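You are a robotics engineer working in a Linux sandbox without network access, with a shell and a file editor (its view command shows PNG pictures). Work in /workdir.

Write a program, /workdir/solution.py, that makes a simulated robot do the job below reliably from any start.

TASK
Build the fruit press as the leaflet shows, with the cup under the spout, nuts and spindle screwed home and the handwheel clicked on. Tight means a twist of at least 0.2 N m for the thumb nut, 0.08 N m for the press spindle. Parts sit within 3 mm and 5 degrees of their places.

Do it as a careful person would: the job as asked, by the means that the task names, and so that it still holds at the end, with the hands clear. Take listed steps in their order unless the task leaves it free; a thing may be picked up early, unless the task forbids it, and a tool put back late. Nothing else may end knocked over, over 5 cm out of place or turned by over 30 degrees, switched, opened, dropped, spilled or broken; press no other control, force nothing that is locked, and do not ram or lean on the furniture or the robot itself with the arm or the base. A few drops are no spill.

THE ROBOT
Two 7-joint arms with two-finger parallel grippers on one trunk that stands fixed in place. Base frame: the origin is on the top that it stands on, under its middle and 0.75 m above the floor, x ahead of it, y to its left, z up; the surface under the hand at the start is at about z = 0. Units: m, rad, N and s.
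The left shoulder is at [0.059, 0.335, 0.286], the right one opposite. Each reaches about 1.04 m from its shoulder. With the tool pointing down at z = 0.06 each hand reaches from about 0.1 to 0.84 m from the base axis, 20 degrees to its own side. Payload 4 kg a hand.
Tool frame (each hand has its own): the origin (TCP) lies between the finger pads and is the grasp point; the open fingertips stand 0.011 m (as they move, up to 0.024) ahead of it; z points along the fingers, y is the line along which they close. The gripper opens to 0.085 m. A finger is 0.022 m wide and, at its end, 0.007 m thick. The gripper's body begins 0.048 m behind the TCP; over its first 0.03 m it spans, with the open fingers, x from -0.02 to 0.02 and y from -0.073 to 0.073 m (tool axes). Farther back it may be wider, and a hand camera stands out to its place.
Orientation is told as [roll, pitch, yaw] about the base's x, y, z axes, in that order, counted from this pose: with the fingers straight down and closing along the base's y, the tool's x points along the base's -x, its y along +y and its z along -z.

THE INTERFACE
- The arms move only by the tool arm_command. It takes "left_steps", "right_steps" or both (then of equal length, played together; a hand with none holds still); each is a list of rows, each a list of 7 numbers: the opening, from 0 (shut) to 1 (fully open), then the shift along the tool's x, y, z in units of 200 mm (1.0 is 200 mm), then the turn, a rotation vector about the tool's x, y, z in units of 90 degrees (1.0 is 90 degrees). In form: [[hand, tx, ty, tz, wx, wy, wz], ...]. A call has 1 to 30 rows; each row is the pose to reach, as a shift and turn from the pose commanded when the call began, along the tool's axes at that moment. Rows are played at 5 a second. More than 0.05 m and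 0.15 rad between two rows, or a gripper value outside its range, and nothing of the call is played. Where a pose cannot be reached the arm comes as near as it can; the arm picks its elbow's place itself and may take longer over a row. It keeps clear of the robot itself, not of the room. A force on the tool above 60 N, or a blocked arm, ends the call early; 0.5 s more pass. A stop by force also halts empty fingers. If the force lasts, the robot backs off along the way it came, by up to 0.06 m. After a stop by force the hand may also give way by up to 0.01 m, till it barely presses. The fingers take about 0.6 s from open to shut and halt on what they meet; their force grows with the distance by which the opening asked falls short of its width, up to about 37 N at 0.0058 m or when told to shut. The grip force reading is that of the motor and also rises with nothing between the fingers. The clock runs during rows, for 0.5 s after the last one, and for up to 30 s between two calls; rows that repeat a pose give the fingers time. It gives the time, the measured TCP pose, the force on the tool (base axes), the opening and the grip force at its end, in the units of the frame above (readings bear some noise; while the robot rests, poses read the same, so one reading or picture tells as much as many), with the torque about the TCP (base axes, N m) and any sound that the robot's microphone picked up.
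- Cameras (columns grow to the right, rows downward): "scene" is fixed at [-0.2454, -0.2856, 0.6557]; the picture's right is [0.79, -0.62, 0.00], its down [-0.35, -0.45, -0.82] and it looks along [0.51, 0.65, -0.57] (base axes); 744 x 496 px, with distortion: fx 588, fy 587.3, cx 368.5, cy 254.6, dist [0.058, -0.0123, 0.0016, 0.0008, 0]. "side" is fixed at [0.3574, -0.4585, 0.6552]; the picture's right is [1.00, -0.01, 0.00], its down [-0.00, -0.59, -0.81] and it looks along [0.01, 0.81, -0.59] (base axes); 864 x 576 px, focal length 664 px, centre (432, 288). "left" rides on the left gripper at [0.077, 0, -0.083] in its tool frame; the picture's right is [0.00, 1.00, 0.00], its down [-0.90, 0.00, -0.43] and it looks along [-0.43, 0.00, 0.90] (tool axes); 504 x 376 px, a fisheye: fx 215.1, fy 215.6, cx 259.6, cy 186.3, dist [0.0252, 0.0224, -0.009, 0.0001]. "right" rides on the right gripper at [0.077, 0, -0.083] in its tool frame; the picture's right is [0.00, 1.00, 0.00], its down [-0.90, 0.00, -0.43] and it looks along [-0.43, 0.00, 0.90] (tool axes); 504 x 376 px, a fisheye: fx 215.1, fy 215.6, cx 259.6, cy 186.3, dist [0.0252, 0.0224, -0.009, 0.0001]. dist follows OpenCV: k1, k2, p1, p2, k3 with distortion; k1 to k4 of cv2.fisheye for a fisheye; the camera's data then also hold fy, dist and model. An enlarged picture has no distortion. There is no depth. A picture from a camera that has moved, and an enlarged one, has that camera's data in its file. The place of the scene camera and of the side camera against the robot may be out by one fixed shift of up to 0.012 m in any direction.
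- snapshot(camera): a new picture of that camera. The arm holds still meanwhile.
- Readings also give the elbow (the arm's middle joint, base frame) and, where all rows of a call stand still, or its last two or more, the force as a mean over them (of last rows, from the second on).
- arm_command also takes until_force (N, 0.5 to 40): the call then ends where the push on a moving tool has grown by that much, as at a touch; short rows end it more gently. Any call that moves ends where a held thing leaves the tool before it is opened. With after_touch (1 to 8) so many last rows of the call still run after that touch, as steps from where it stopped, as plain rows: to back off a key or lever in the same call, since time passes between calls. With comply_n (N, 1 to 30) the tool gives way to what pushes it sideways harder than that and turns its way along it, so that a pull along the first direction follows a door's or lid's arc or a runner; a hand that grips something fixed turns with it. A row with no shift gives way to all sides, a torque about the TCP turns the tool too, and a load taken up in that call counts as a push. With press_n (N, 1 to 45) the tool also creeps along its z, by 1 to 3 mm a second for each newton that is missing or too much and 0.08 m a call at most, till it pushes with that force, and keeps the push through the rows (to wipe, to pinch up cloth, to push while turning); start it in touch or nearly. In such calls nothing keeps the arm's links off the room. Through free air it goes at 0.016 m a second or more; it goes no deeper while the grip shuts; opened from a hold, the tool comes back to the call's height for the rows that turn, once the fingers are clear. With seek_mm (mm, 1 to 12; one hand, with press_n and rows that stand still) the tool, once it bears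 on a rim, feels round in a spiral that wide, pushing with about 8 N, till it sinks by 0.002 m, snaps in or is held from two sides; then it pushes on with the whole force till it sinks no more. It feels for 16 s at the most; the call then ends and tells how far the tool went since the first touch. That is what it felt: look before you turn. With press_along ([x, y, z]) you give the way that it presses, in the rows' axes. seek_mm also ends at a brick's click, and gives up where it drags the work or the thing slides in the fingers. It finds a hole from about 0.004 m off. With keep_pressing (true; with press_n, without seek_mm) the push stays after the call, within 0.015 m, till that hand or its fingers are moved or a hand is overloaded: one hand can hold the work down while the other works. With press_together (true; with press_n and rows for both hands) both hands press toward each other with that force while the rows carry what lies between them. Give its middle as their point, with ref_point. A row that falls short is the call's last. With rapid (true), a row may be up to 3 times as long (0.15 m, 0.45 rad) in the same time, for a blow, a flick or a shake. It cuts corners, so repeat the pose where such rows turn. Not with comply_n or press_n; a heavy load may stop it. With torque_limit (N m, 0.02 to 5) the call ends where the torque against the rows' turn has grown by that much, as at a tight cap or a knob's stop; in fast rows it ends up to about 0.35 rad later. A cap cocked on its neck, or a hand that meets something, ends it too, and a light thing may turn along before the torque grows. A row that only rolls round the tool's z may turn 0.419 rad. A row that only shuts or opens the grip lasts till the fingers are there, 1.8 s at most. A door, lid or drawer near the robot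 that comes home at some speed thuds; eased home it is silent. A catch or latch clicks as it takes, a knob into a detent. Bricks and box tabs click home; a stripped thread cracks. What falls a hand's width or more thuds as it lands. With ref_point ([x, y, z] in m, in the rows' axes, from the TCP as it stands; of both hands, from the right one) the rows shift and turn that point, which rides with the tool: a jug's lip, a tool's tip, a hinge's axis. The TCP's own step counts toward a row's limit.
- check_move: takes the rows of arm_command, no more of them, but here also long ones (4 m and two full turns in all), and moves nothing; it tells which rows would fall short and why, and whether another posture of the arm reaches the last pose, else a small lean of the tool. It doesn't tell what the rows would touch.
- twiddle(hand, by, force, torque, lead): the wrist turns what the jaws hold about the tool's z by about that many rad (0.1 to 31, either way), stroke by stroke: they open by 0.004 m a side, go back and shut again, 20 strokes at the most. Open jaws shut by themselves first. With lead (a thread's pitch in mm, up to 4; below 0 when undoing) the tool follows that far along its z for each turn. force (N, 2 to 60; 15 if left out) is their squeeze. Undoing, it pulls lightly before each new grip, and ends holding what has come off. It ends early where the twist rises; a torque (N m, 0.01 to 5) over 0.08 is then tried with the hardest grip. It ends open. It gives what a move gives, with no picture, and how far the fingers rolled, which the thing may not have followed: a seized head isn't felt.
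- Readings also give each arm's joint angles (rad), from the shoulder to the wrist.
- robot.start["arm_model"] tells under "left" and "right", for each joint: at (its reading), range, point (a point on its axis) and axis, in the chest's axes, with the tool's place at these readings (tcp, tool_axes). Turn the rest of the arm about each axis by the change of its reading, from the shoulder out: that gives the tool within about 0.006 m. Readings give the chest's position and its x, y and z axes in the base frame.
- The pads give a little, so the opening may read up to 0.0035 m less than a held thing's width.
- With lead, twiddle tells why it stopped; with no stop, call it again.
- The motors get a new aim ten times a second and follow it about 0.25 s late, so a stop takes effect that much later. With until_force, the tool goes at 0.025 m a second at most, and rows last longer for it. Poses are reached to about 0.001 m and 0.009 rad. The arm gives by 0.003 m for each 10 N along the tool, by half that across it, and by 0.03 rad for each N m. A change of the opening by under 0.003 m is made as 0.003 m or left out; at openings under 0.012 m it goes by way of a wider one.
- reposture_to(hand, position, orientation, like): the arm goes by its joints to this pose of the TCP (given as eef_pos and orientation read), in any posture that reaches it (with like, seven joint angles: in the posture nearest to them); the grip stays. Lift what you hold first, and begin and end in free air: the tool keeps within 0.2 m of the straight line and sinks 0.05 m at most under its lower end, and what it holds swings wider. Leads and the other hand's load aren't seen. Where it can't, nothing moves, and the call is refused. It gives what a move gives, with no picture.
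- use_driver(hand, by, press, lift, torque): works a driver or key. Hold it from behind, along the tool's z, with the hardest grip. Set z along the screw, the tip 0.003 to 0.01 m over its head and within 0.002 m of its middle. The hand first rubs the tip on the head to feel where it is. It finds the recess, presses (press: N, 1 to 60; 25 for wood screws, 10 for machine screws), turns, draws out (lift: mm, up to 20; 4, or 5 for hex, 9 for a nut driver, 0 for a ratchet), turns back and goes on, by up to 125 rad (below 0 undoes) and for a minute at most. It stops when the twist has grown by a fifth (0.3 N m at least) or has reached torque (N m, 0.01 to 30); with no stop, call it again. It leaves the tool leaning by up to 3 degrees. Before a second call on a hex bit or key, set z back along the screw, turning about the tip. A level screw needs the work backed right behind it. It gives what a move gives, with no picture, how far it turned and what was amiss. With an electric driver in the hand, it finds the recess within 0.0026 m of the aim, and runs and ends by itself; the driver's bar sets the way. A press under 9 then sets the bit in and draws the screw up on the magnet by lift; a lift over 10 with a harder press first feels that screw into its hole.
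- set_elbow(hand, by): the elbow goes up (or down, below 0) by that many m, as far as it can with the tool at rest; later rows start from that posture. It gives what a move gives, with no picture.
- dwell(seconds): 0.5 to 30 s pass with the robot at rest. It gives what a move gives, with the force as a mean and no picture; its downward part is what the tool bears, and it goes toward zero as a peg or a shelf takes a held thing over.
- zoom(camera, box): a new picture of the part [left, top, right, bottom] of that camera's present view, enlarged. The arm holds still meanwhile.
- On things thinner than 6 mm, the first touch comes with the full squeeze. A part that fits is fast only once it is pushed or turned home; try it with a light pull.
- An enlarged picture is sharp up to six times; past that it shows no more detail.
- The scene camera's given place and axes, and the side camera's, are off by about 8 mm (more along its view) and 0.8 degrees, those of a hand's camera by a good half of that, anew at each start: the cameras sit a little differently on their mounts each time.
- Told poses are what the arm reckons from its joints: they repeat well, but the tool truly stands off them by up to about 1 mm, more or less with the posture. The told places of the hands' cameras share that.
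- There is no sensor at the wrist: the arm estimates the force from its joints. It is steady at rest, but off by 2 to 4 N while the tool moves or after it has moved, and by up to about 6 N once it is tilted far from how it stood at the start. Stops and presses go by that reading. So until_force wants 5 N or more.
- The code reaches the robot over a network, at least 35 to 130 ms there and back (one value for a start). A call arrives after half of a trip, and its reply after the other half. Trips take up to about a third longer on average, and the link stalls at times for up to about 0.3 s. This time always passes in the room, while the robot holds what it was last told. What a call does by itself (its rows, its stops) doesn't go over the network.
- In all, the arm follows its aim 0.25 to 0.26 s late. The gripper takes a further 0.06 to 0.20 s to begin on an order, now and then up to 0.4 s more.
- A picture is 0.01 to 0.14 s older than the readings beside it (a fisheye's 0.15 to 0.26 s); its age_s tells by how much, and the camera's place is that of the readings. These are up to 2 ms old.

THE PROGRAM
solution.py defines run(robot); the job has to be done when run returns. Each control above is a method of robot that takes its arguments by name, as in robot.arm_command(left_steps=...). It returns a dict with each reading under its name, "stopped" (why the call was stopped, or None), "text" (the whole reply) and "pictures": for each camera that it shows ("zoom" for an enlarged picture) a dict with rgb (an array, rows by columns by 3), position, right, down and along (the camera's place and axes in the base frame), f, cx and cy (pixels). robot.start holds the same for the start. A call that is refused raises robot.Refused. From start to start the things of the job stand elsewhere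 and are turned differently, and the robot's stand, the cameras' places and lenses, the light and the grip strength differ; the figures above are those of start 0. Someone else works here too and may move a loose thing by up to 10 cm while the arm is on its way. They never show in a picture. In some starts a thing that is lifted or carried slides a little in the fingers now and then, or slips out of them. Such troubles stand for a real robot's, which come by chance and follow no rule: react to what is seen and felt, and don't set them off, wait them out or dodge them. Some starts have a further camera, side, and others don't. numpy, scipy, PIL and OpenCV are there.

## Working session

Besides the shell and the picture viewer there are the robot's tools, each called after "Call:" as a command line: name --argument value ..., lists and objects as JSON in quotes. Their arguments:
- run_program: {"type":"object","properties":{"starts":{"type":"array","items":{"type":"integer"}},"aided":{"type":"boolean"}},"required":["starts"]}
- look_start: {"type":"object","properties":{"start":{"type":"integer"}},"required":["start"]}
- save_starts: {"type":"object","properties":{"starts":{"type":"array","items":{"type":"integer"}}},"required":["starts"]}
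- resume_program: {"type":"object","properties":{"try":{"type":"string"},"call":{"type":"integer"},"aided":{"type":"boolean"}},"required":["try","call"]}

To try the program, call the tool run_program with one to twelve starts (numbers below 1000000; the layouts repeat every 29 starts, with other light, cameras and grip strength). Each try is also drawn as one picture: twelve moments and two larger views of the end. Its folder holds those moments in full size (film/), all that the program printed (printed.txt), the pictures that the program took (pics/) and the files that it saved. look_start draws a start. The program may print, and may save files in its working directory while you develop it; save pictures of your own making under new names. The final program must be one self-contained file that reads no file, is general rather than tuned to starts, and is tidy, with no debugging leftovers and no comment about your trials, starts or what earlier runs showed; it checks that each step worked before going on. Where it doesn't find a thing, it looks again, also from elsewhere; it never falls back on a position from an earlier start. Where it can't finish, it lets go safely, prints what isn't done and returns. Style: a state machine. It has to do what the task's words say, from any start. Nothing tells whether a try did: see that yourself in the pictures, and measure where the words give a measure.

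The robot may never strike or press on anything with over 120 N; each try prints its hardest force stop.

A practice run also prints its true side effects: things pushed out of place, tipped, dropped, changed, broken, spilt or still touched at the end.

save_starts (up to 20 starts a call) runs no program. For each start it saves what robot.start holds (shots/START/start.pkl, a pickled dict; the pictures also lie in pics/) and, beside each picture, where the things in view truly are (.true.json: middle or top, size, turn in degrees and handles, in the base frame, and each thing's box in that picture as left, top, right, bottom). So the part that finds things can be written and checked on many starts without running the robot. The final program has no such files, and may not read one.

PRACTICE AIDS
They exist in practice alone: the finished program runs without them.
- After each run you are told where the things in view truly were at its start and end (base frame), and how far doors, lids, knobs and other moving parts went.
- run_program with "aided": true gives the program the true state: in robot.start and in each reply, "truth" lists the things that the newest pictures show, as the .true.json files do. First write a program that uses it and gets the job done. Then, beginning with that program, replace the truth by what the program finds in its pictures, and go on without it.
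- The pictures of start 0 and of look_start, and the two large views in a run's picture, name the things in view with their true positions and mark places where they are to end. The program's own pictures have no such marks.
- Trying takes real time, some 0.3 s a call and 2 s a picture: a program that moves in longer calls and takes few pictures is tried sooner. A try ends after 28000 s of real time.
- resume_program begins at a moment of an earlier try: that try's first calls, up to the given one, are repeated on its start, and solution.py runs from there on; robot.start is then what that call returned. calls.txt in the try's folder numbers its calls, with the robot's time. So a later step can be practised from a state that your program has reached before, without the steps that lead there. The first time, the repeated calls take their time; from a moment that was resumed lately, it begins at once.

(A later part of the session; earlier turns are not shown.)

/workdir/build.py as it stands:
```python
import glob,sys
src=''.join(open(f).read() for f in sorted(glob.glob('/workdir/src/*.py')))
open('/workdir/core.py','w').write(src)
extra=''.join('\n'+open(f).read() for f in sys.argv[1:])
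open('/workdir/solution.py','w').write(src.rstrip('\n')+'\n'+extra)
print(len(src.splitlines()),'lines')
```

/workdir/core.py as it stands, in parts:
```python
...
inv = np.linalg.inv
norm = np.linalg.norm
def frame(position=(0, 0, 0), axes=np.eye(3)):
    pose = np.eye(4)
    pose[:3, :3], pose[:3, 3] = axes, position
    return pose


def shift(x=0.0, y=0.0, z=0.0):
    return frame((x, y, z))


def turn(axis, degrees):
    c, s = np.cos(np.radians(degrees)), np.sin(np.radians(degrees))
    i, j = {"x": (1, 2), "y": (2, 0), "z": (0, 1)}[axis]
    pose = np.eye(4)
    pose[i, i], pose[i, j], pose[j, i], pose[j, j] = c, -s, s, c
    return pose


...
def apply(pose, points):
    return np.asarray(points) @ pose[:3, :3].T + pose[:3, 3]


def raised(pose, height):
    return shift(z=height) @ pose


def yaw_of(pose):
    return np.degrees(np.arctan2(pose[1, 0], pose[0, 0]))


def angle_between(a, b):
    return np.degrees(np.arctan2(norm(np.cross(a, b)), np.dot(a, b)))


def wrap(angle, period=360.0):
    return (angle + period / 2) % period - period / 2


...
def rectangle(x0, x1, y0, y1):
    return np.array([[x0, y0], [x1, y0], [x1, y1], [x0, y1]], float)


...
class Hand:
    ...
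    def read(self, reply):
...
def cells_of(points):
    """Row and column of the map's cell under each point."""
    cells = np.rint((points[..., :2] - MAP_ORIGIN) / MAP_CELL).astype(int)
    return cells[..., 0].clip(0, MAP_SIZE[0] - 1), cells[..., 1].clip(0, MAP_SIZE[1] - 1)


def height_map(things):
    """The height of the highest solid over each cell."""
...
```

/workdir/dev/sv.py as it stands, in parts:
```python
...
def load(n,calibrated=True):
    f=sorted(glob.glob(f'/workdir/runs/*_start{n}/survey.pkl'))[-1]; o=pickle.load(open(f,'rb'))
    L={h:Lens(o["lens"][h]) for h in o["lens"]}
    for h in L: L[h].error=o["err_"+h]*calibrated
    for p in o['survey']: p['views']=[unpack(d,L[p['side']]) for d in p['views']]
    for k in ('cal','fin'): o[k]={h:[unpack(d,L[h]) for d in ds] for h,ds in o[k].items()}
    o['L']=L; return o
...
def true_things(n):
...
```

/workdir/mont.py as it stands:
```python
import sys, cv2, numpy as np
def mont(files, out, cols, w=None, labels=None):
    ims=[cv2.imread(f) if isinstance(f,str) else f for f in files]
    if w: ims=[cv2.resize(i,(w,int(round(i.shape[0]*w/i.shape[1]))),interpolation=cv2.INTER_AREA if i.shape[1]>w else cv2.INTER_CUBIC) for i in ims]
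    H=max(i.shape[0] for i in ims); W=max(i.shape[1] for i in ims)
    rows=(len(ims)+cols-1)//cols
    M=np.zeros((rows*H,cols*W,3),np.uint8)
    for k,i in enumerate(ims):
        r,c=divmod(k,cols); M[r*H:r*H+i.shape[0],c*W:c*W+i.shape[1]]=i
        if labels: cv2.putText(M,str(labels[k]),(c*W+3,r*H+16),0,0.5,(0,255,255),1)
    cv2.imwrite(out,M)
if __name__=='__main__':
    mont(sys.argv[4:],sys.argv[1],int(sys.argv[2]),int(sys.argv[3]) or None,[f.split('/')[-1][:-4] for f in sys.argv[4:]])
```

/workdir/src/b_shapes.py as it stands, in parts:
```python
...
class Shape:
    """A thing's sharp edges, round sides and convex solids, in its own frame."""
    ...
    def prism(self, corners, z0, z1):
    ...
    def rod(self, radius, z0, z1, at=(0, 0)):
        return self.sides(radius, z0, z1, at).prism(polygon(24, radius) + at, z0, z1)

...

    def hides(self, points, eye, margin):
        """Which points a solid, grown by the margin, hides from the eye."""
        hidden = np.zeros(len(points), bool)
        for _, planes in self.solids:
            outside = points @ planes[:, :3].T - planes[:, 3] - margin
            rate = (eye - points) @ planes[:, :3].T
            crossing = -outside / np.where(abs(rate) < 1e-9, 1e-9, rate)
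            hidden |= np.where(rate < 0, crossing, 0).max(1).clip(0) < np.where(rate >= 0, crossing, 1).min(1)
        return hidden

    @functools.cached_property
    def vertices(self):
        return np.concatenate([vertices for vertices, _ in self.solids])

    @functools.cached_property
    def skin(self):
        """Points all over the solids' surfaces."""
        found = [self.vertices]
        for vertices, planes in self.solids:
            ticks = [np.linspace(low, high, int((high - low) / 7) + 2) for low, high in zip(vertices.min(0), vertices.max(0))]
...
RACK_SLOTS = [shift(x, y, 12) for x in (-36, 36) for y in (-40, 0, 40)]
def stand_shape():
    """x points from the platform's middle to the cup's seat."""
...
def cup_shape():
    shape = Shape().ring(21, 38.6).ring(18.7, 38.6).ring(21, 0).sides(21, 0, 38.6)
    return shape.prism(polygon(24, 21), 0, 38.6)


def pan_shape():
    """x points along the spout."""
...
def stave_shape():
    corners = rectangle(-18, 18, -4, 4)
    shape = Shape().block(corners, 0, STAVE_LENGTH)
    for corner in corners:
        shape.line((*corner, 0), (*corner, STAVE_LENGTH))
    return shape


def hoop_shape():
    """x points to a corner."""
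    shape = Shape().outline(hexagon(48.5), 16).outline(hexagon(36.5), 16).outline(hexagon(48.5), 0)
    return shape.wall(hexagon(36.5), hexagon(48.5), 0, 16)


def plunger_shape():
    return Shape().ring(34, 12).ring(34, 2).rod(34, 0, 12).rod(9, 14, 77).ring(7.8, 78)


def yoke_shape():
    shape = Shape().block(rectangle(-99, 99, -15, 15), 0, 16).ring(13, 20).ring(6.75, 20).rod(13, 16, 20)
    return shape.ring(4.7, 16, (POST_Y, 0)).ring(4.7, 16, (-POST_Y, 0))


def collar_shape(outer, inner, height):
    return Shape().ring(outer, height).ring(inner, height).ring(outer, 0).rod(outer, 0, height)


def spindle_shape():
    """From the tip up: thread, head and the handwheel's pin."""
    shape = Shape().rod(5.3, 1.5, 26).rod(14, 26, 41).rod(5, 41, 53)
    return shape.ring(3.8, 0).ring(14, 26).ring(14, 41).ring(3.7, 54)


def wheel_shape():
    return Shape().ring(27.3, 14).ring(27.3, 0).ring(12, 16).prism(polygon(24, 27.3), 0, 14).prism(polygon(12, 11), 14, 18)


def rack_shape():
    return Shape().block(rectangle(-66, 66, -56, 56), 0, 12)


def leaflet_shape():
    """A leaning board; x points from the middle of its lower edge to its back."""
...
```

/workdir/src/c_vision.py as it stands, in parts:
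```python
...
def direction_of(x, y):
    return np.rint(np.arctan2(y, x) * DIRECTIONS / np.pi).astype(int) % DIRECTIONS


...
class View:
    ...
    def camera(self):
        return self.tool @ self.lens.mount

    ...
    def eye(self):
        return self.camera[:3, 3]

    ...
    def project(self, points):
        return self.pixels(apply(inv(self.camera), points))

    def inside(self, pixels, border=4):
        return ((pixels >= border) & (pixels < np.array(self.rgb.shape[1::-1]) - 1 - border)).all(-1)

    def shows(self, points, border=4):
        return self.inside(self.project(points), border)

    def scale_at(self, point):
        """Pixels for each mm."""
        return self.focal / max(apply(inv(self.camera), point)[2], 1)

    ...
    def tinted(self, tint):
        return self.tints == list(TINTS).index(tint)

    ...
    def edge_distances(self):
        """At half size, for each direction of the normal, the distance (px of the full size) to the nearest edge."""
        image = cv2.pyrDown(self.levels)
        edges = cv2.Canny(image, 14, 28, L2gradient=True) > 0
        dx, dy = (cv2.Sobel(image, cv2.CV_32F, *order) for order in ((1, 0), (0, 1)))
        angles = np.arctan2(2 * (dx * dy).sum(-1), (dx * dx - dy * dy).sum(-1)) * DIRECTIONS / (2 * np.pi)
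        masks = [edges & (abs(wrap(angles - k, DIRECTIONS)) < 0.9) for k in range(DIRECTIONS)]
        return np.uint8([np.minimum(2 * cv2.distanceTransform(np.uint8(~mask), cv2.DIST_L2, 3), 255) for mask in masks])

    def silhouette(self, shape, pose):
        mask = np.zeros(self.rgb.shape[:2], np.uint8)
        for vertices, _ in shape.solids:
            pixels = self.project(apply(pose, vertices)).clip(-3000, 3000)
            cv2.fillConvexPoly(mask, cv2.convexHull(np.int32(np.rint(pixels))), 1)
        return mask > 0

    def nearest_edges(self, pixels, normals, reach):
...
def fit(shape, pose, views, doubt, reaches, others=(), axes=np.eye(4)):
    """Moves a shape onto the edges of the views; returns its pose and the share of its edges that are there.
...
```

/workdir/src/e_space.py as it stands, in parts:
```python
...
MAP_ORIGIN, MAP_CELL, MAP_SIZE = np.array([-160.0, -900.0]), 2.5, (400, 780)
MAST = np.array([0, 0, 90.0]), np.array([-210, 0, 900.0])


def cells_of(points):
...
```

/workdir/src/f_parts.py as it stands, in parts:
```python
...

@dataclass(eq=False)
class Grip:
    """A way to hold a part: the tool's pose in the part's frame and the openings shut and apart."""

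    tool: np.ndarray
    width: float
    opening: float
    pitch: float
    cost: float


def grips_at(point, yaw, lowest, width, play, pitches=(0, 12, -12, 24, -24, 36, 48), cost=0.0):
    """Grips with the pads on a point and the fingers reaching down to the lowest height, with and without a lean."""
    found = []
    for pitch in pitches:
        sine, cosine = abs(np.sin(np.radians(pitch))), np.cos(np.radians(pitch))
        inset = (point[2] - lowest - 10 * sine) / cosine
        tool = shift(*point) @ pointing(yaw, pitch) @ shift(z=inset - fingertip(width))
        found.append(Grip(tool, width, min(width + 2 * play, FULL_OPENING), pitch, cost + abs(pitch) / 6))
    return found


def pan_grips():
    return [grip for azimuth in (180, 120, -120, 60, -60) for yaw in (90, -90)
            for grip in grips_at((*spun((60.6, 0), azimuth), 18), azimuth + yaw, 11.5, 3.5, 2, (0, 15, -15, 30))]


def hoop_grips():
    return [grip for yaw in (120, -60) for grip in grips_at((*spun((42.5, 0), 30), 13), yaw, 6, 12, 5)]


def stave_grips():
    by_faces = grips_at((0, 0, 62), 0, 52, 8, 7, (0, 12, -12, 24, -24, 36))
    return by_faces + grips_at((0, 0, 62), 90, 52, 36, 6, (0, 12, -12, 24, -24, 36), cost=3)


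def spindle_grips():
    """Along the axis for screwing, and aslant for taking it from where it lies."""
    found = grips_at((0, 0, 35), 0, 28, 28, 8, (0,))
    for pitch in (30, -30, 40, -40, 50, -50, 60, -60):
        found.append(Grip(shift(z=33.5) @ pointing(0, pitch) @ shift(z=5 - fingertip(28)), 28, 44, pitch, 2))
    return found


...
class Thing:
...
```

View /workdir/tmp/m.png

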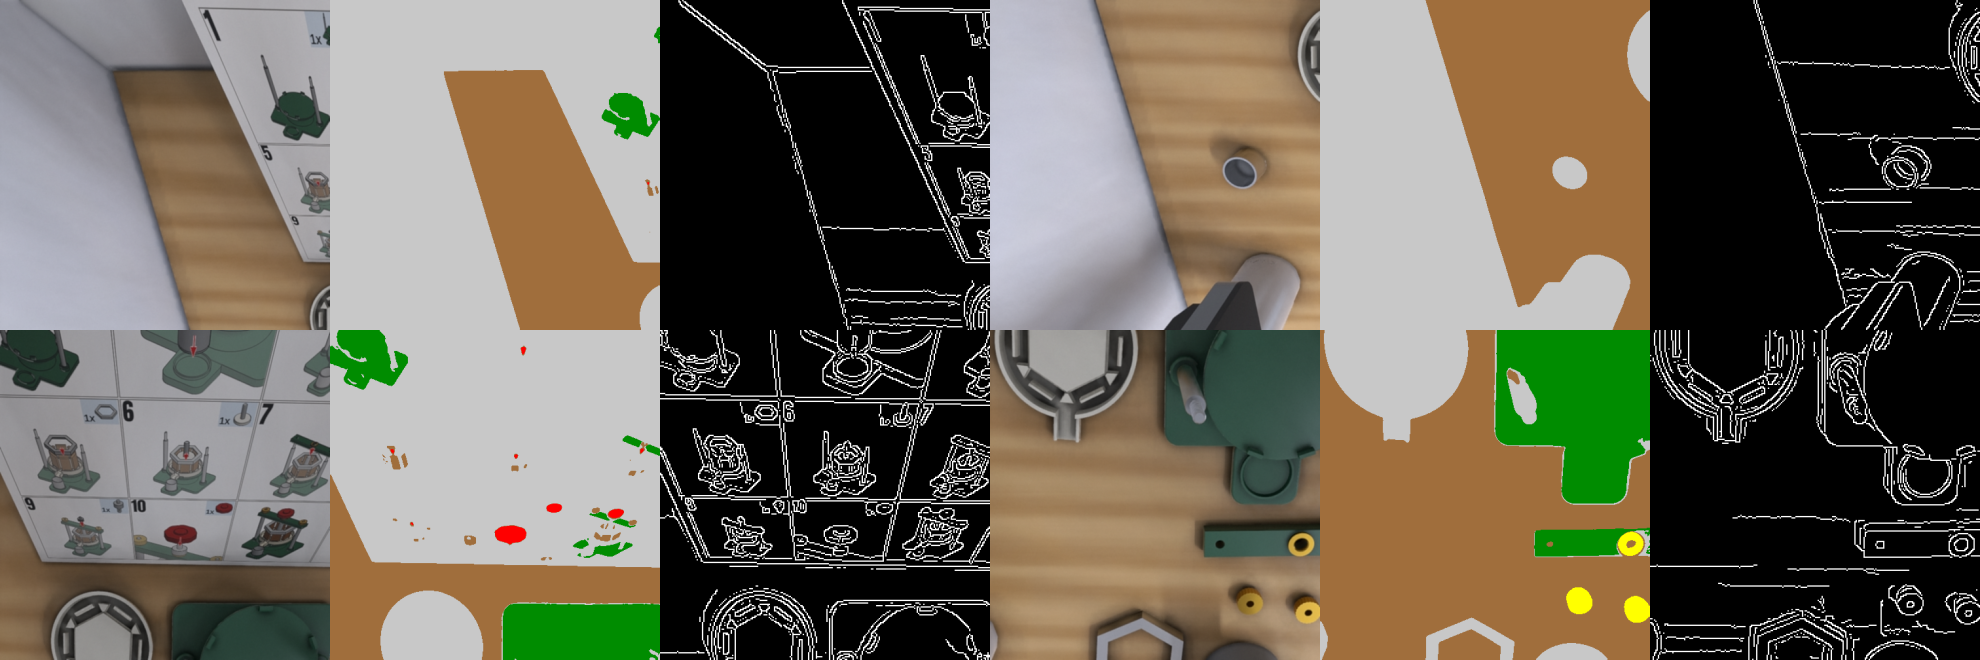

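```bash
cd /workdir; sed -i 's/cv2.Canny(image, 14, 28/cv2.Canny(image, 20, 40/' src/c_vision.py
python3 - <<'E'
p='/workdir/src/f_parts.py'; s=open(p).read()
old=s[s.index("@dataclass(eq=False)\nclass Kind"):s.index("@dataclass(eq=False)\nclass Thing")]
s=s.replace(old,'''@dataclass(eq=False)
class Kind:
    """A sort of thing: its shape, its tint, how often it repeats itself round its z axis, how it can lie, and its grips."""

    name: str
    shape: Shape
    tint: str
    symmetry: int
    rests: list
    grips: list = field(default_factory=list)

    @property
    def turns(self):
        return [turn("z", 360 * k / self.symmetry) for k in range(self.symmetry)]

    def resting(self, rest):
        """The pose on the table with the middle over the origin."""
        pose = rest @ shift(*-self.shape.centre)
        return raised(pose, -apply(pose, self.shape.vertices)[:, 2].min())


ROUND = 24
UPRIGHT, ON_FACE, ON_SIDE, OVERTURNED = np.eye(4), turn("x", 90), turn("y", 90), turn("y", 180)
STAND = Kind("stand", stand_shape(), "green", 1, [UPRIGHT])
LEAFLET = Kind("leaflet", leaflet_shape(), "grey", 1, [UPRIGHT])
RACK = Kind("rack", rack_shape(), "grey", 2, [UPRIGHT])
HOLDER = Kind("holder", collar_shape(26, 7.4, 30), "grey", ROUND, [UPRIGHT])
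CUP = Kind("cup", cup_shape(), "grey", ROUND, [UPRIGHT, ON_SIDE, OVERTURNED], grips_at((0, 0, 27), 0, 14, 42, 9))
PAN = Kind("pan", pan_shape(), "grey", 1, [UPRIGHT], pan_grips())
STAVE = Kind("stave", stave_shape(), "wood", 2, [UPRIGHT, ON_FACE, ON_SIDE], stave_grips())
HOOP = Kind("hoop", hoop_shape(), "grey", 6, [UPRIGHT], hoop_grips())
PLUNGER = Kind("plunger", plunger_shape(), "grey", ROUND, [UPRIGHT, turn("y", 111)], grips_at((0, 0, 70), 0, 61, 18, 8))
YOKE = Kind("yoke", yoke_shape(), "green", 2, [UPRIGHT], grips_at((0, 0, 10), 0, 3, 30, 8))
NUT = Kind("nut", collar_shape(13.8, 4.2, 16), "brass", ROUND, [UPRIGHT, ON_SIDE], grips_at((0, 0, 10), 0, 3, 27.6, 8))
SPINDLE = Kind("spindle", spindle_shape(), "grey", ROUND, [ON_SIDE], spindle_grips())
WHEEL = Kind("handwheel", wheel_shape(), "red", ROUND, [UPRIGHT, OVERTURNED], grips_at((0, 0, 9), 0, 3, 54, 9))


''')
open(p,'w').write(s)
E
cat > src/g_search.py <<'E'


# --------------------------------------------------------------------------------------- search

ON_TABLE = (8, 8, 0.5, 0.1, 0.1, 6)


def grid(middle, radius, step):
    """Points on a level disc."""
    ticks = np.arange(-radius, radius + step / 2, step)
    offsets = np.stack(np.meshgrid(ticks, ticks, 0.0), -1).reshape(-1, 3)
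    return middle + offsets[norm(offsets, axis=1) <= radius]


def upright_axes(kind, pose):
    """The base's axes at a thing's middle, in the thing's frame."""
    return frame(kind.shape.centre, pose[:3, :3].T)


def tint_around(kind, views, places):
    """The share of the kind's tint in the pictures about each place."""
    total, count = np.zeros((2, len(places)))
    for view in views:
        pixels = view.project(places)
        shown = view.inside(pixels, 0)
        if shown.any():
            size = int(min(1.2 * kind.shape.radius * view.scale_at(places[shown].mean(0)), 400)) + 1
            columns, rows = np.int32(pixels[shown]).T
            total[shown] += cv2.blur(np.float32(view.tinted(kind.tint)), (size, size))[rows, columns]
            count[shown] += 1
    return total / np.maximum(count, 1)


def edge_support(shape, views, places, attitudes, slack):
    """For each attitude and place, how well the shape's edges would lie on edges of the views."""
    hits, seen = np.zeros((2, len(attitudes), len(places)), np.float32)
    for view in views:
        to_camera = inv(view.camera)
        middles = np.float32(apply(to_camera, places))
        near = np.flatnonzero(view.inside(view.pixels(middles), -0.7 * shape.radius * view.focal / middles[:, 2:].clip(1)))
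        if not len(near):
            continue
        middle, middles = places[near].mean(0), middles[near]
        merits = np.float32(np.exp(-0.5 * (np.arange(256) / (slack * view.scale_at(middle))) ** 2))
        table = np.pad(merits[view.edge_distances], ((0, 0), (1, 1), (1, 1)), constant_values=-1)
        for k, attitude in enumerate(attitudes):
            points, along = shape.visible(apply(inv(attitude), view.eye - middle), 48)
            offsets, along = apply(attitude, points) @ to_camera[:3, :3].T, along @ (to_camera @ attitude)[:3, :3].T
            there = apply(to_camera, middle) + offsets
            tangents = view.pixels(there + along) - view.pixels(there)
            x, y, z = (middles[:, axis, None] + np.float32(offsets[:, axis]) for axis in range(3))
            zoom = np.float32(view.focal / 2) / z.clip(1)
            columns = np.int32(x * zoom + np.float32(view.middle[0] / 2 + 1.5)).clip(0, table.shape[2] - 1)
            rows = np.int32(y * zoom + np.float32(view.middle[1] / 2 + 1.5)).clip(0, table.shape[1] - 1)
            found = table[direction_of(tangents[:, 1], -tangents[:, 0]), rows, columns]
            hits[k, near] += found.clip(0).sum(1)
            seen[k, near] += (found >= 0).sum(1)
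    return hits / (seen + 12)


def tint_share(thing, views, others=()):
    """How much of a thing's outline is filled with its tint."""
    filled = area = 0
    for view in views:
        mask = view.silhouette(*thing.body)
        for other in (view.gripper, *others):
            mask &= ~view.silhouette(*other)
        filled, area = filled + view.tinted(thing.kind.tint)[mask].sum(), area + mask.sum()
    return filled / max(area, 200)


def views_of(thing, views):
    """The nearest views that show some of a thing."""
    showing = [view for view in views if view.shows(apply(thing.pose, thing.kind.shape.edges[:, :3])).sum() > 12]
    return sorted(showing, key=lambda view: norm(view.eye - thing.middle))[:6]


def search(kind, rest, views, middle, radius, known, count=6):
    """Where a thing may lie on the table, within a radius and clear of the known things: (merit, thing), best first."""
    shape, lying = kind.shape, kind.resting(rest)
    slack = float(np.clip(shape.radius / 20, 2.2, 8))
    places = grid(np.r_[middle[:2], apply(lying, shape.centre)[2]], radius, 1.3 * slack)
    places = places[height_map([thing.body for thing in known])[cells_of(places)] == 0]
    places = places[tint_around(kind, views, places) > 0.1]
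    period = 360 / kind.symmetry if abs(rest[2, 2]) > 0.99 else 360
    yaws = np.linspace(0, period, int(np.radians(period) * shape.radius / (2.2 * slack)) + 1, endpoint=False)
    attitudes = [turn("z", yaw) @ rest @ shift(*-shape.centre) for yaw in yaws]
    support, found = edge_support(shape, views, places, attitudes, slack), []
    while len(found) < count and support.size and support.max() > 0.3:
        k, at = np.unravel_index(support.argmax(), support.shape)
        thing, coarse = Thing(kind, shift(*places[at]) @ attitudes[k]), support[k, at]
        support[np.ix_(abs(wrap(yaws - yaws[k], period)) < 25, norm(places - places[at], axis=1) < 5 * slack)] = 0
        shown = views_of(thing, views)
        others = [other.body for other in known if norm(other.middle - thing.middle) < other.kind.shape.radius + shape.radius + 30]
        if shown:
            reaches = [reach for reach in (12, 8, 6, 4, 3, 2.2) if reach < 2 * slack + 2]
            thing.pose, share = fit(shape, thing.pose, shown, ON_TABLE, reaches, others, upright_axes(kind, thing.pose))
            thing.dbg = coarse, share, tint_share(thing, shown)
            found.append((share * min(2 * thing.dbg[2], 1), thing))
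        else:
            found.append((0.0, thing)); thing.dbg = coarse, 0, 0
    return sorted(found, key=lambda candidate: -candidate[0])
E
python3 - <<'E'
p='/workdir/src/b_shapes.py'; s=open(p).read()
s=s.replace('''    def hides(self, points, eye, margin):''','''    def visible(self, eye, most):
        """An even choice of the edge points that the eye sees."""
        points, along = self.points(eye)
        chosen = np.arange(0, len(points), len(points) // (3 * most) + 1)
        chosen = chosen[~self.hides(points[chosen], eye, -0.5)]
        chosen = chosen[np.linspace(0, len(chosen) - 1, min(most, len(chosen))).astype(int)]
        return points[chosen], along[chosen]

    def hides(self, points, eye, margin):''')
old=s[s.index('        hidden = np.zeros(len(points), bool)'):s.index('    @functools.cached_property\n    def vertices')]
s=s.replace(old,'''        planes, firsts = self.faces
        outside = planes[:, :3] @ points.T - planes[:, 3:] - margin
        rate = planes[:, :3] @ (eye - points).T
        crossing = -outside / np.where(abs(rate) < 1e-9, 1e-9, rate)
        enters = np.maximum.reduceat(np.where(rate < 0, crossing, 0), firsts).clip(0)
        return (enters < np.minimum.reduceat(np.where(rate >= 0, crossing, 1), firsts)).any(0)

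    def distances(self, points):
        """About how far each point is outside the solids."""
        planes, firsts = self.faces
        return np.maximum.reduceat(planes[:, :3] @ points.T - planes[:, 3:], firsts).min(0)

    @functools.cached_property
    def faces(self):
        """The planes of all solids, and where those of each solid begin."""
        planes = [planes for _, planes in self.solids]
        return np.concatenate(planes), np.cumsum([0, *map(len, planes)])[:-1]

''')
open(p,'w').write(s)
E
python3 build.py; cd dev; cat > d1.py <<'E'
from sv import *
import time
def err(t,T):
    c=[u for u in T if u.kind is t.kind]
    if not c: return ''
    u=min(c,key=lambda u:norm(u.middle-t.middle)); d=norm((u.middle-t.middle)[:2])
    a=angle_between(u.pose[:3,2],t.pose[:3,2]) if t.kind.symmetry==ROUND else wrap(yaw_of(u.pose)-yaw_of(t.pose),360/t.kind.symmetry)
    return f'e{d:.0f}/{a:.0f}'
for n in map(int,sys.argv[1:]):
    o=load(n); vs=[v for p in o['survey'] for v in p['views']]; T=true_things(n); known=[]; print('start',n)
    for kind,cnt in ((STAND,1),(LEAFLET,2),(PAN,1),(RACK,1),(YOKE,1),(HOOP,1),(PLUNGER,1),(HOLDER,1),(CUP,1),(WHEEL,1),(NUT,2),(SPINDLE,1)):
        t0=time.time(); mid,rad=(np.array([400,150]),500) if kind is STAND else (known[0].middle,900 if kind is LEAFLET else 600)
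        f=search(kind,kind.rests[0],vs,mid,rad,known)
        print(f'  {kind.name:9s} {time.time()-t0:.1f}s',' | '.join(f'{m:.2f} ({t.dbg[0]:.2f} {t.dbg[1]:.2f} {t.dbg[2]:.2f}) {t.middle[0]:.0f},{t.middle[1]:.0f} {err(t,T)}' for m,t in f[:cnt+2]))
        known+=[t for m,t in f[:cnt]]
E
export OMP_NUM_THREADS=1; python3 d1.py 3 5
```

```text
1018 lines
start 3
  stand     10.0s 0.93 (0.94 0.93 0.91) 327,-8 e1/1 | 0.76 (0.80 0.76 0.84) 386,-8 e60/-179 | 0.44 (0.60 0.44 0.82) 344,18 e32/63
  leaflet   20.2s 0.84 (0.79 0.84 0.94) 551,33  | 0.41 (0.67 0.41 0.98) 719,17  | 0.41 (0.67 0.41 0.94) 672,-14  | 0.39 (0.70 0.39 0.97) 685,-18 
  pan       18.1s 0.94 (0.90 0.94 0.99) 366,179 e1/0 | 0.89 (0.82 0.89 0.97) 390,177 e25/-180 | 0.88 (0.84 0.88 0.96) 373,189 e13/60
  rack      6.2s 0.86 (0.83 0.86 0.70) 244,-281  | 0.64 (0.66 0.64 0.59) 234,-282  | 0.54 (0.62 0.54 0.55) 222,-285 
  yoke      2.4s 0.94 (0.86 0.94 0.63) 185,-49 e1/0 | 0.48 (0.50 0.48 0.56) 185,-29 e19/0 | 0.27 (0.56 0.50 0.27) 185,-48 e0/77
  hoop      4.0s 0.95 (0.82 0.95 0.68) 38,121 e1/-0 | 0.55 (0.56 0.55 0.51) 32,133 e14/-0 | 0.54 (0.52 0.54 0.57) 24,122 e14/-0
  plunger   2.2s 0.97 (0.83 0.97 0.89) 83,-183 e0/0 | 0.52 (0.49 0.52 0.80) 373,-322 e321/0 | 0.44 (0.43 0.44 0.72) 91,-176 e10/0
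  holder    1.8s 0.96 (0.83 0.96 0.99) 376,-315  | 0.51 (0.35 0.51 0.52) 365,116  | 0.46 (0.49 0.46 0.58) 248,330 
  cup       1.6s 0.95 (0.86 0.95 0.75) 248,326 e0/0 | 0.41 (0.37 0.48 0.42) 357,-421 e755/0 | 0.38 (0.34 0.38 1.00) -17,-372 e746/0
  handwheel 0.7s 0.92 (0.89 0.92 0.95) 451,-254 e0/0 | 0.48 (0.34 0.48 0.86) 451,-259 e5/0 | 0.37 (0.33 0.37 0.81) 452,-246 e8/0
  nut       0.7s 0.95 (0.84 0.95 0.70) 112,-2 e0/0 | 0.94 (0.82 0.94 0.72) 100,-66 e1/0 | 0.50 (0.31 0.55 0.46) 117,7 e10/0 | 0.49 (0.36 0.51 0.48) 105,-58 e10/0
  spindle   13.6s 0.87 (0.56 0.87 0.90) 379,-357 e2/0 | 0.58 (0.45 0.58 1.00) 815,-121 e497/119 | 0.57 (0.45 0.57 1.00) 819,-126 e498/51
start 5
  stand     6.4s 0.91 (0.88 0.91 0.94) 409,72 e2/-0 | 0.74 (0.76 0.74 0.84) 468,76 e61/180 | 0.42 (0.63 0.42 0.82) 448,100 e50/114
  leaflet   13.4s 1.00 (0.82 1.00 0.94) 620,21  | 0.87 (0.68 0.87 0.90) 622,-695  | 0.61 (0.68 0.61 0.89) 620,66  | 0.51 (0.69 0.51 0.57) 527,-756 
  pan       15.9s 0.90 (0.87 0.90 0.98) 447,365 e1/-0 | 0.88 (0.77 0.88 0.92) 432,346 e23/180 | 0.80 (0.80 0.80 0.90) 428,357 e20/-120
  rack      5.6s 0.75 (0.82 0.75 0.72) 300,-199  | 0.52 (0.59 0.52 0.61) 279,-197  | 0.50 (0.59 0.50 0.62) 290,-188 
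  yoke      2.1s 0.79 (0.88 0.79 0.77) 156,-107 e2/0 | 0.32 (0.55 0.38 0.42) 128,-189 e87/-0 | 0.28 (0.54 0.36 0.39) 186,-21 e91/-1
  hoop      3.7s 0.79 (0.88 0.79 0.74) 159,149 e1/0 | 0.49 (0.52 0.52 0.47) 150,161 e13/-0 | 0.42 (0.55 0.58 0.36) 164,163 e14/0
  plunger   2.1s 0.77 (0.80 0.77 0.93) 445,-133 e3/0 | 0.54 (0.47 0.54 0.80) 21,0 e446/0 | 0.40 (0.46 0.40 0.71) 429,-267 e137/0
  holder    1.7s 0.90 (0.79 0.90 0.97) 427,-267  | 0.50 (0.51 0.51 0.49) 194,290  | 0.44 (0.41 0.44 0.52) 195,299 
  cup       1.5s 0.82 (0.83 0.82 0.67) 195,293 e1/0 | 0.42 (0.41 0.42 0.85) 273,-498 e796/0 | 0.00 (0.50 0.00 0.98) 813,-159 e767/0
  handwheel 0.6s 0.56 (0.80 0.56 0.92) 562,-363 e3/0 | 0.33 (0.32 0.33 0.70) 558,-349 e13/0 | 0.28 (0.32 0.28 0.70) 573,-366 e14/0
  nut       0.6s 0.80 (0.83 0.80 0.85) 165,39 e1/0 | 0.79 (0.79 0.79 0.84) 270,36 e1/0 | 0.02 (0.33 0.17 0.06) 738,-206 e528/0
  spindle   10.9s 0.62 (0.67 0.62 0.74) 492,-244 e1/1 | 0.57 (0.52 0.57 0.65) 493,-244 e1/180 | 0.00 (0.55 0.00 0.98) 844,-36 e408/155
```

```bash
cd /workdir; python3 - <<'E'
p='/workdir/src/c_vision.py'; s=open(p).read()
s=s.replace('''    def silhouette(self, shape, pose):
        mask = np.zeros(self.rgb.shape[:2], np.uint8)
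        for vertices, _ in shape.solids:
            pixels = self.project(apply(pose, vertices)).clip(-3000, 3000)
            cv2.fillConvexPoly(mask, cv2.convexHull(np.int32(np.rint(pixels))), 1)
        return mask > 0
''','''    def silhouette(self, bodies):
        mask, to_camera = np.zeros(self.rgb.shape[:2], np.uint8), inv(self.camera)
        for shape, pose in bodies:
            for vertices, _ in shape.solids:
                seen = apply(to_camera @ pose, vertices)
                if seen[:, 2].min() > 1:
                    cv2.fillConvexPoly(mask, cv2.convexHull(np.int32(np.rint(self.pixels(seen)).clip(-9000, 9000))), 1)
        return mask > 0
''')
open(p,'w').write(s)
E
cat > src/g_search.py <<'E'


# --------------------------------------------------------------------------------------- search

ON_TABLE = (8, 8, 0.5, 0.1, 0.1, 6)


def grid(middle, radius, step):
    """Points on a level disc."""
    ticks = np.arange(-radius, radius + step / 2, step)
    offsets = np.stack(np.meshgrid(ticks, ticks, 0.0), -1).reshape(-1, 3)
    return middle + offsets[norm(offsets, axis=1) <= radius]


def tint_around(kind, views, places):
    """The share of the kind's tint in the pictures about each place."""
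    total, count = np.zeros((2, len(places)))
    for view in views:
        pixels = view.project(places)
        shown = view.inside(pixels, 0)
        if shown.any():
            size = int(min(1.2 * kind.shape.radius * view.scale_at(places[shown].mean(0)), 400)) + 1
            columns, rows = np.int32(pixels[shown]).T
            total[shown] += cv2.blur(np.float32(view.tinted(kind.tint)), (size, size))[rows, columns]
            count[shown] += 1
    return total / np.maximum(count, 1)


def edge_support(shape, views, places, attitudes, slack):
    """For each attitude and place, how well the shape's edges would lie on edges of the views."""
    hits, seen = np.zeros((2, len(attitudes), len(places)), np.float32)
    for view in views:
        to_camera = inv(view.camera)
        middles = np.float32(apply(to_camera, places))
        near = np.flatnonzero(view.inside(view.pixels(middles), -0.5 * shape.radius * view.focal / middles[:, 2:].clip(1)))
        if not len(near):
            continue
        middle, middles = places[near].mean(0), middles[near]
        merits = np.float32(np.exp(-0.5 * (np.arange(256) / (slack * view.scale_at(middle))) ** 2))
        table = np.pad(merits[view.edge_distances], ((0, 0), (1, 1), (1, 1)), constant_values=-1)
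        for k, attitude in enumerate(attitudes):
            points, along = shape.visible(apply(inv(attitude), view.eye - middle), 48)
            offsets, along = apply(attitude, points) @ to_camera[:3, :3].T, along @ (to_camera @ attitude)[:3, :3].T
            there = apply(to_camera, middle) + offsets
            tangents = view.pixels(there + along) - view.pixels(there)
            x, y, z = (middles[:, axis, None] + np.float32(offsets[:, axis]) for axis in range(3))
            zoom = np.float32(view.focal / 2) / z.clip(1)
            columns = np.int32(x * zoom + np.float32(view.middle[0] / 2 + 1.5)).clip(0, table.shape[2] - 1)
            rows = np.int32(y * zoom + np.float32(view.middle[1] / 2 + 1.5)).clip(0, table.shape[1] - 1)
            found = table[direction_of(tangents[:, 1], -tangents[:, 0]), rows, columns]
            hits[k, near] += found.clip(0).sum(1)
            seen[k, near] += (found >= 0).sum(1)
    return hits / (seen + 12)


def tint_share(thing, views, others):
    """How much of a thing's outline is filled with its tint."""
    masks = [view.silhouette([thing.body]) & ~view.silhouette([view.gripper, *others]) for view in views]
    return sum(view.tinted(thing.kind.tint)[mask].sum() for view, mask in zip(views, masks)) / max(np.sum(masks), 200)


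def on_map(view, image, z):
    """A picture, as it falls on the map's cells at a height; 0 outside it."""
    lens = np.array([[view.focal, 0, view.middle[0]], [0, view.focal, view.middle[1]], [0, 0, 1]])
    cells = np.array([[0, MAP_CELL, MAP_ORIGIN[0]], [MAP_CELL, 0, MAP_ORIGIN[1]], [0, 0, z], [0, 0, 1]])
    return cv2.warpPerspective(np.uint8(image), lens @ inv(view.camera)[:3] @ cells, MAP_SIZE[::-1], flags=cv2.INTER_NEAREST | cv2.WARP_INVERSE_MAP)


class Table:
    """What is known of the table: the things on it, its walls, and the heights of whatever else stands there."""

    ROBOT_STRIP, TALLEST = 130.0, 160

    def __init__(self):
        self.things = []
        self.corner = np.array([620.0, 400.0])
        self.clutter = np.zeros(MAP_SIZE, np.float32)

    def all(self, kind):
        return [thing for thing in self.things if thing.kind is kind]

    def around(self, thing, distance=60):
        """The bodies of the other things that are near a thing."""
        return [other.body for other in self.things if other is not thing
                and norm((other.middle - thing.middle)[:2]) < other.kind.shape.radius + thing.kind.shape.radius + distance]

    def heights(self, without=()):
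        return np.maximum(self.clutter, height_map([(CLAMP, shift()), *(thing.body for thing in self.things if thing not in without)]))

    def find_walls(self, views):
        """The walls stand where the wood ends, ahead and on the left."""
        wood = np.any([on_map(view, view.tinted("wood"), 0) for view in views], 0)
        cells = np.argwhere(cv2.morphologyEx(np.uint8(wood), cv2.MORPH_OPEN, np.ones((15, 15))))
        if len(cells):
            self.corner = MAP_ORIGIN + MAP_CELL * cells.max(0) - 5

    def map_clutter(self, views):
        """Keeps as clutter the space through which no view sees the table or a known thing."""
        beyond, bodies = np.ones(MAP_SIZE, bool), [thing.body for thing in self.things]
        beyond[tuple(slice(cell) for cell in cells_of(self.corner - 10))] = False
        verdicts = []
        for view in views:
            pixels = np.stack(np.meshgrid(*map(np.arange, view.rgb.shape[1::-1])), -1)
            rays = np.dstack([(pixels - view.middle) / view.focal, np.ones(pixels.shape[:2])]) @ view.camera[:3, :3].T
            ground = view.eye - rays * view.eye[2] / rays[..., 2:]
            clear = view.tinted("wood") | beyond[cells_of(ground)] | ndimage.maximum_filter(view.silhouette(bodies), 15)
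            verdicts.append((1 + clear) * ~view.silhouette([view.gripper]))
        self.clutter[:] = 0
        for z in range(10, self.TALLEST + 1, 10):
            taken = functools.reduce(np.maximum, (on_map(view, verdict, z) for view, verdict in zip(views, verdicts))) == 1
            self.clutter[cv2.morphologyEx(np.uint8(taken), cv2.MORPH_OPEN, np.ones((3, 3))) > 0] = z + 10 if z < self.TALLEST else 2 * z
        self.clutter[:cells_of(np.array([self.ROBOT_STRIP, 0]))[0]] = 0

    def judge(self, thing, views, doubt, reaches):
        """Fits a thing to the views; returns how well its edges and its tint are there."""
        others = self.around(thing)
        views = [view for view in views if view.shows(apply(thing.pose, thing.kind.shape.edges[:, :3])).sum() > 12]
        if not views:
            return 0.0
        thing.pose, share = fit(thing.kind.shape, thing.pose, views, doubt, reaches, others, frame(thing.kind.shape.centre, thing.pose[:3, :3].T))
        return share * np.sqrt(tint_share(thing, views, others))

    def search(self, kind, rest, views, middle, radius):
        """Where a thing may lie on the table within a radius, clear of the known things: pairs of merit and thing."""
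        shape, lying = kind.shape, kind.resting(rest)
        slack = float(np.clip(shape.radius / 18, 2.2, 9))
        places = grid(np.r_[middle[:2], apply(lying, shape.centre)[2]], radius, 1.3 * slack)
        places = places[(height_map([thing.body for thing in self.things])[cells_of(places)] == 0) & (places[:, :2] < self.corner - 15).all(1)]
        fill = (height_map([(shape, lying)])[cells_of(grid(0, 0.68 * shape.radius, 2))] > 0).mean()
        places = places[tint_around(kind, views, places) > 0.45 * fill]
        period = 360 / kind.symmetry if abs(rest[2, 2]) > 0.99 else 360
        yaws = np.linspace(0, period, int(np.radians(period) * shape.radius / (2.4 * slack)) + 1, endpoint=False)
        attitudes = [turn("z", yaw) @ rest @ shift(*-shape.centre) for yaw in yaws]
        support, found = edge_support(shape, views, places, attitudes, slack), []
        while len(found) < 6 and support.size and support.max() > 0.42:
            k, at = np.unravel_index(support.argmax(), support.shape)
            thing = Thing(kind, shift(*places[at]) @ attitudes[k]); thing.dbg = support[k, at]
            support[np.ix_(abs(wrap(yaws - yaws[k], period)) < 25, norm(places - places[at], axis=1) < 7 * slack)] = 0
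            found.append((self.judge(thing, views, ON_TABLE, [reach for reach in (14, 8, 5, 3, 2) if reach < 2.5 * slack]), thing))
        return found
E
python3 - <<'E'
p='/workdir/src/e_space.py'; s=open(p).read()
s=s.replace("np.array([-210, 0, 900.0])\n","np.array([-210, 0, 900.0])\nCLAMP = Shape().rod(52, 0, 80).prism(rectangle(-120, 72, -32, 32), 0, 108)\n")
open(p,'w').write(s)
E
python3 build.py; cd dev; cat > d1.py <<'E'
from sv import *
import time
def err(t,T):
    c=[u for u in T if u.kind is t.kind]
    if not c: return ''
    u=min(c,key=lambda u:norm(u.middle-t.middle)); d=norm((u.middle-t.middle)[:2])
    a=angle_between(u.pose[:3,2],t.pose[:3,2]) if t.kind.symmetry==ROUND else wrap(yaw_of(u.pose)-yaw_of(t.pose),360/t.kind.symmetry)
    return f'e{d:.0f}/{a:.0f}'+('!!!' if d>12 or abs(a)>10 else '')
def detect(n,verbose=True):
    o=load(n,False); vs=[v for p in o['survey'] for v in p['views']]; T=true_things(n); tb=Table(); tb.find_walls(vs); line=f'{n} {tb.corner}'; t1=time.time()
    for kind,cnt in ((STAND,1),(LEAFLET,2),(PAN,1),(RACK,1),(YOKE,1),(HOOP,1),(PLUNGER,1),(HOLDER,1),(CUP,1),(WHEEL,1),(NUT,2),(SPINDLE,1)):
        t0=time.time()
        f=sorted([c for p in o['survey'] for c in tb.search(kind,kind.rests[0],p['views'],np.array([340,p['views'][0].eye[1]]),420)],key=lambda c:-c[0])
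        line+=f' {kind.name[:4]} {time.time()-t0:.0f}s'
        for k in range(cnt):
            if not f: line+=' NONE'; break
            m,t=f[0]; line+=f' {m:.2f}({t.dbg:.2f}){err(t,T)}'
            if m>.5: tb.things.append(t)
            same=lambda u: norm(u.middle-t.middle)<15 and (angle_between(u.pose[:3,2],t.pose[:3,2])<20 if kind.symmetry==ROUND else abs(wrap(yaw_of(u.pose)-yaw_of(t.pose),360/kind.symmetry))<20)
            f=[c for c in f if not same(c[1]) and (cnt==1 or norm(c[1].middle-t.middle)>kind.shape.radius)]
        line+=f' >{f[0][0] if f else 0:.2f} |'
        if kind is RACK: tb.things+=[Thing(STAVE,t.pose@s) for s in RACK_SLOTS]
    t0=time.time(); tb.map_clutter(vs); print(line,f'clutter {time.time()-t0:.0f}s total {time.time()-t1:.0f}',flush=True)
    pickle.dump(([(t.kind.name,t.pose) for t in tb.things],tb.corner,tb.clutter),open(f'/workdir/tmp/table{n}.pkl','wb'))
if __name__=='__main__':
  for n in map(int,sys.argv[1:]): detect(n)
E
export OMP_NUM_THREADS=1 OPENCV_FOR_THREADS_NUM=1; (python3 d1.py 0 1 2 3 4 > ../tmp/a.txt 2>&1 &  python3 d1.py 5 6 7 8 9 > ../tmp/b.txt 2>&1; wait); cat ../tmp/a.txt ../tmp/b.txt
```

```text
1059 lines
0 [752.5 815. ] stan 7s 0.87(0.81)e2/0 >0.69 | leaf 6s 0.86(0.66) 0.82(0.72) >0.39 | pan 6s 0.96(0.84)e2/0 >0.94 | rack 2s 0.87(0.79) >0.53 | yoke 3s 0.84(0.68)e10/-0 >0.62 | hoop 3s 0.80(0.77)e2/0 >0.48 | plun 1s 0.95(0.77)e3/0 >0.44 | hold 1s 0.98(0.78) >0.97 | cup 1s 0.86(0.80)e2/0 >0.64 | hand 0s 0.91(0.68)e6/0 >0.90 | nut 0s 0.93(0.73)e1/0 0.83(0.72)e3/0 >0.55 | spin 5s 0.63(0.56)e12/1!!! >0.57 | clutter 3s total 38
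1 [690. 470.] stan 4s 0.94(0.81)e1/0 >0.70 | leaf 4s 0.98(0.64) 0.39(0.63) >0.37 | pan 4s 0.97(0.80)e1/-1 >0.92 | rack 1s 0.73(0.76) >0.62 | yoke 1s 0.87(0.80)e3/0 >0.44 | hoop 1s 0.68(0.68)e3/-0 >0.38 | plun 1s 0.98(0.77)e7/0 >0.44 | hold 1s 0.97(0.74) >0.49 | cup 1s 0.84(0.73)e3/0 >0.46 | hand 0s 0.91(0.78)e9/0 >0.00 | nut 0s 0.92(0.76)e8/0 0.85(0.74)e2/0 >0.00 | spin 2s 0.72(0.60)e3/1 >0.55 | clutter 2s total 22
2 [745.  517.5] stan 6s 0.92(0.82)e3/0 >0.76 | leaf 5s 0.92(0.66) 0.58(0.67) >0.17 | pan 3s 0.41(0.44)e538/-87!!! >0.40 | rack 1s 0.69(0.68) >0.66 | yoke 2s 0.86(0.73)e1/-0 >0.56 | hoop 1s 0.97(0.79)e4/-1 >0.38 | plun 1s 0.91(0.74)e4/0 >0.40 | hold 0s 0.99(0.72) >0.51 | cup 0s 0.59(0.52)e1024/0!!! >0.55 | hand 0s 0.93(0.77)e3/0 >0.00 | nut 0s 0.90(0.70)e4/0 0.89(0.78)e2/0 >0.00 | spin 3s 0.76(0.60)e5/1 >0.63 | clutter 2s total 24
3 [700. 470.] stan 5s 0.87(0.79)e7/1 >0.61 | leaf 4s 0.93(0.69) 0.36(0.64) >0.29 | pan 4s 0.99(0.82)e9/1 >0.92 | rack 1s 0.87(0.80) >0.65 | yoke 2s 0.84(0.79)e8/1 >0.33 | hoop 1s 0.83(0.43)e565/-27!!! >0.79 | plun 1s 0.97(0.77)e7/0 >0.49 | hold 1s 0.99(0.77) >0.49 | cup 1s 1.00(0.78)e3/0 >0.49 | hand 0s 0.91(0.86)e10/0 >0.00 | nut 0s 0.93(0.72)e3/0 0.92(0.74)e4/0 >0.00 | spin 3s 0.77(0.61)e8/2 >0.53 | clutter 2s total 24
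4 [740.  507.5] stan 5s 0.91(0.82)e5/0 >0.77 | leaf 3s 0.95(0.64) 0.61(0.67) >0.48 | pan 2s 0.95(0.78)e6/-0 >0.87 | rack 1s 0.91(0.54) >0.79 | yoke 1s 0.86(0.70)e4/-0 >0.58 | hoop 1s 0.88(0.78)e4/0 >0.47 | plun 1s 0.95(0.70)e3/0 >0.60 | hold 1s 0.99(0.75) >0.56 | cup 1s 0.92(0.77)e5/0 >0.68 | hand 0s 0.90(0.80)e4/0 >0.00 | nut 0s 0.88(0.80)e4/0 0.86(0.76)e4/0 >0.00 | spin 2s 0.69(0.58)e2/2 >0.66 | clutter 2s total 19
5 [755.  522.5] stan 5s 0.87(0.82)e7/-0 >0.65 | leaf 5s 0.97(0.68) 0.51(0.64) >0.28 | pan 4s 0.43(0.50)e577/163!!! >0.41 | rack 1s 0.97(0.45) >0.85 | yoke 2s 0.86(0.72)e4/0 >0.60 | hoop 2s 0.86(0.78)e4/0 >0.47 | plun 1s 0.93(0.78)e7/0 >0.56 | hold 1s 0.99(0.78) >0.59 | cup 1s 0.93(0.78)e4/0 >0.61 | hand 0s 0.90(0.70)e3/0 >0.00 | nut 0s 0.93(0.76)e5/0 0.92(0.74)e4/0 >0.00 | spin 3s 0.89(0.66)e4/0 >0.63 | clutter 2s total 26
/workdir/core.py:439: RuntimeWarning: overflow encountered in multiply
  return np.uint8([np.minimum(2 * cv2.distanceTransform(np.uint8(~mask), cv2.DIST_L2, 3), 255) for mask in masks])
6 [742.5 522.5] stan 6s 0.86(0.81)e1/0 >0.67 | leaf 4s 0.97(0.72) 0.57(0.70) >0.51 | pan 5s 0.95(0.81)e1/-0 >0.89 | rack 1s 0.97(0.47) >0.92 | yoke 2s 0.88(0.77)e3/-0 >0.50 | hoop 2s 0.98(0.76)e8/0 >0.53 | plun 1s 0.93(0.74)e4/0 >0.50 | hold 1s 0.97(0.72) >0.59 | cup 1s 0.85(0.75)e9/0 >0.68 | hand 0s 0.92(0.83)e4/0 >0.86 | nut 0s 0.89(0.75)e8/0 0.88(0.73)e4/0 >0.87 | spin 3s 0.80(0.58)e4/0 >0.71 | clutter 2s total 29
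7 [732.5 522.5] stan 5s 0.89(0.79)e9/0 >0.72 | leaf 4s 0.82(0.64) 0.56(0.68) >0.50 | pan 4s 0.96(0.87)e9/0 >0.91 | rack 1s 0.86(0.79) >0.58 | yoke 2s 0.85(0.77)e2/-0 >0.38 | hoop 1s 0.86(0.78)e9/-0 >0.42 | plun 1s 0.91(0.78)e3/0 >0.47 | hold 1s 0.99(0.72) >0.41 | cup 1s 0.73(0.76)e10/0 >0.63 | hand 0s 0.89(0.75)e6/0 >0.00 | nut 0s 0.90(0.72)e9/0 0.89(0.81)e9/0 >0.00 | spin 3s 0.80(0.67)e2/0 >0.61 | clutter 2s total 24
8 [740. 720.] stan 7s 0.78(0.77)e6/-1 >0.71 | leaf 5s 0.92(0.62) 0.84(0.67) >0.59 | pan 5s 0.97(0.86)e6/0 >0.92 | rack 2s 0.86(0.77) >0.47 | yoke 2s 0.80(0.73)e6/-1 >0.64 | hoop 2s 0.86(0.84)e5/0 >0.51 | plun 1s 0.98(0.77)e7/0 >0.49 | hold 1s 0.99(0.82) >0.45 | cup 1s 0.71(0.69)e8/0 >0.59 | hand 0s 0.94(0.77)e3/0 >0.00 | nut 0s 0.89(0.76)e5/0 0.88(0.74)e6/0 >0.51 | spin 4s 0.78(0.66)e3/0 >0.57 | clutter 3s total 32
9 [690.  467.5] stan 4s 0.76(0.80)e7/-0 >0.61 | leaf 3s 0.96(0.64) 0.43(0.70) >0.38 | pan 3s 0.94(0.84)e4/1 >0.88 | rack 1s 0.75(0.59) >0.73 | yoke 1s 0.74(0.72)e9/-0 >0.61 | hoop 1s 0.79(0.79)e8/1 >0.65 | plun 1s 0.95(0.76)e6/0 >0.95 | hold 1s 0.96(0.81) >0.57 | cup 1s 0.91(0.82)e3/0 >0.59 | hand 0s 0.85(0.75)e6/0 >0.00 | nut 0s 0.90(0.76)e9/0 0.89(0.74)e6/0 >0.87 | spin 2s 0.84(0.65)e7/0 >0.71 | clutter 1s total 18
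```

```bash
cd /workdir/dev; cat > d2.py <<'E'
from sv import *
K={k.name:k for k in (STAND,LEAFLET,RACK,HOLDER,CUP,PAN,STAVE,HOOP,PLUNGER,YOKE,NUT,SPINDLE,WHEEL)}
def table(n):
    th,corner,clutter=pickle.load(open(f'/workdir/tmp/table{n}.pkl','rb')); tb=Table(); tb.things=[Thing(K[k],p) for k,p in th]; tb.corner,tb.clutter=corner,clutter; return tb
def pic(tb):
    h=height_map([t.body for t in tb.things]); c=tb.clutter
    im=np.zeros((*MAP_SIZE,3),np.uint8); im[...,1]=np.where(h>0,70+h*.7,0).clip(0,255); im[...,2]=np.where(c>0,70+c,0).clip(0,255); im[...,0]=(c>200)*200
    r,q=cells_of(tb.corner); im[r]=255; im[:,q]=255
    return im[::-1,::-1][20:370,50:700].copy()
if __name__=='__main__':
    mont([pic(table(int(n))) for n in sys.argv[1:]],'/workdir/tmp/m.png',3,None,sys.argv[1:])
E
python3 d2.py 0 1 2 3 4 5 6 7 8
```

```text
(no output)
```

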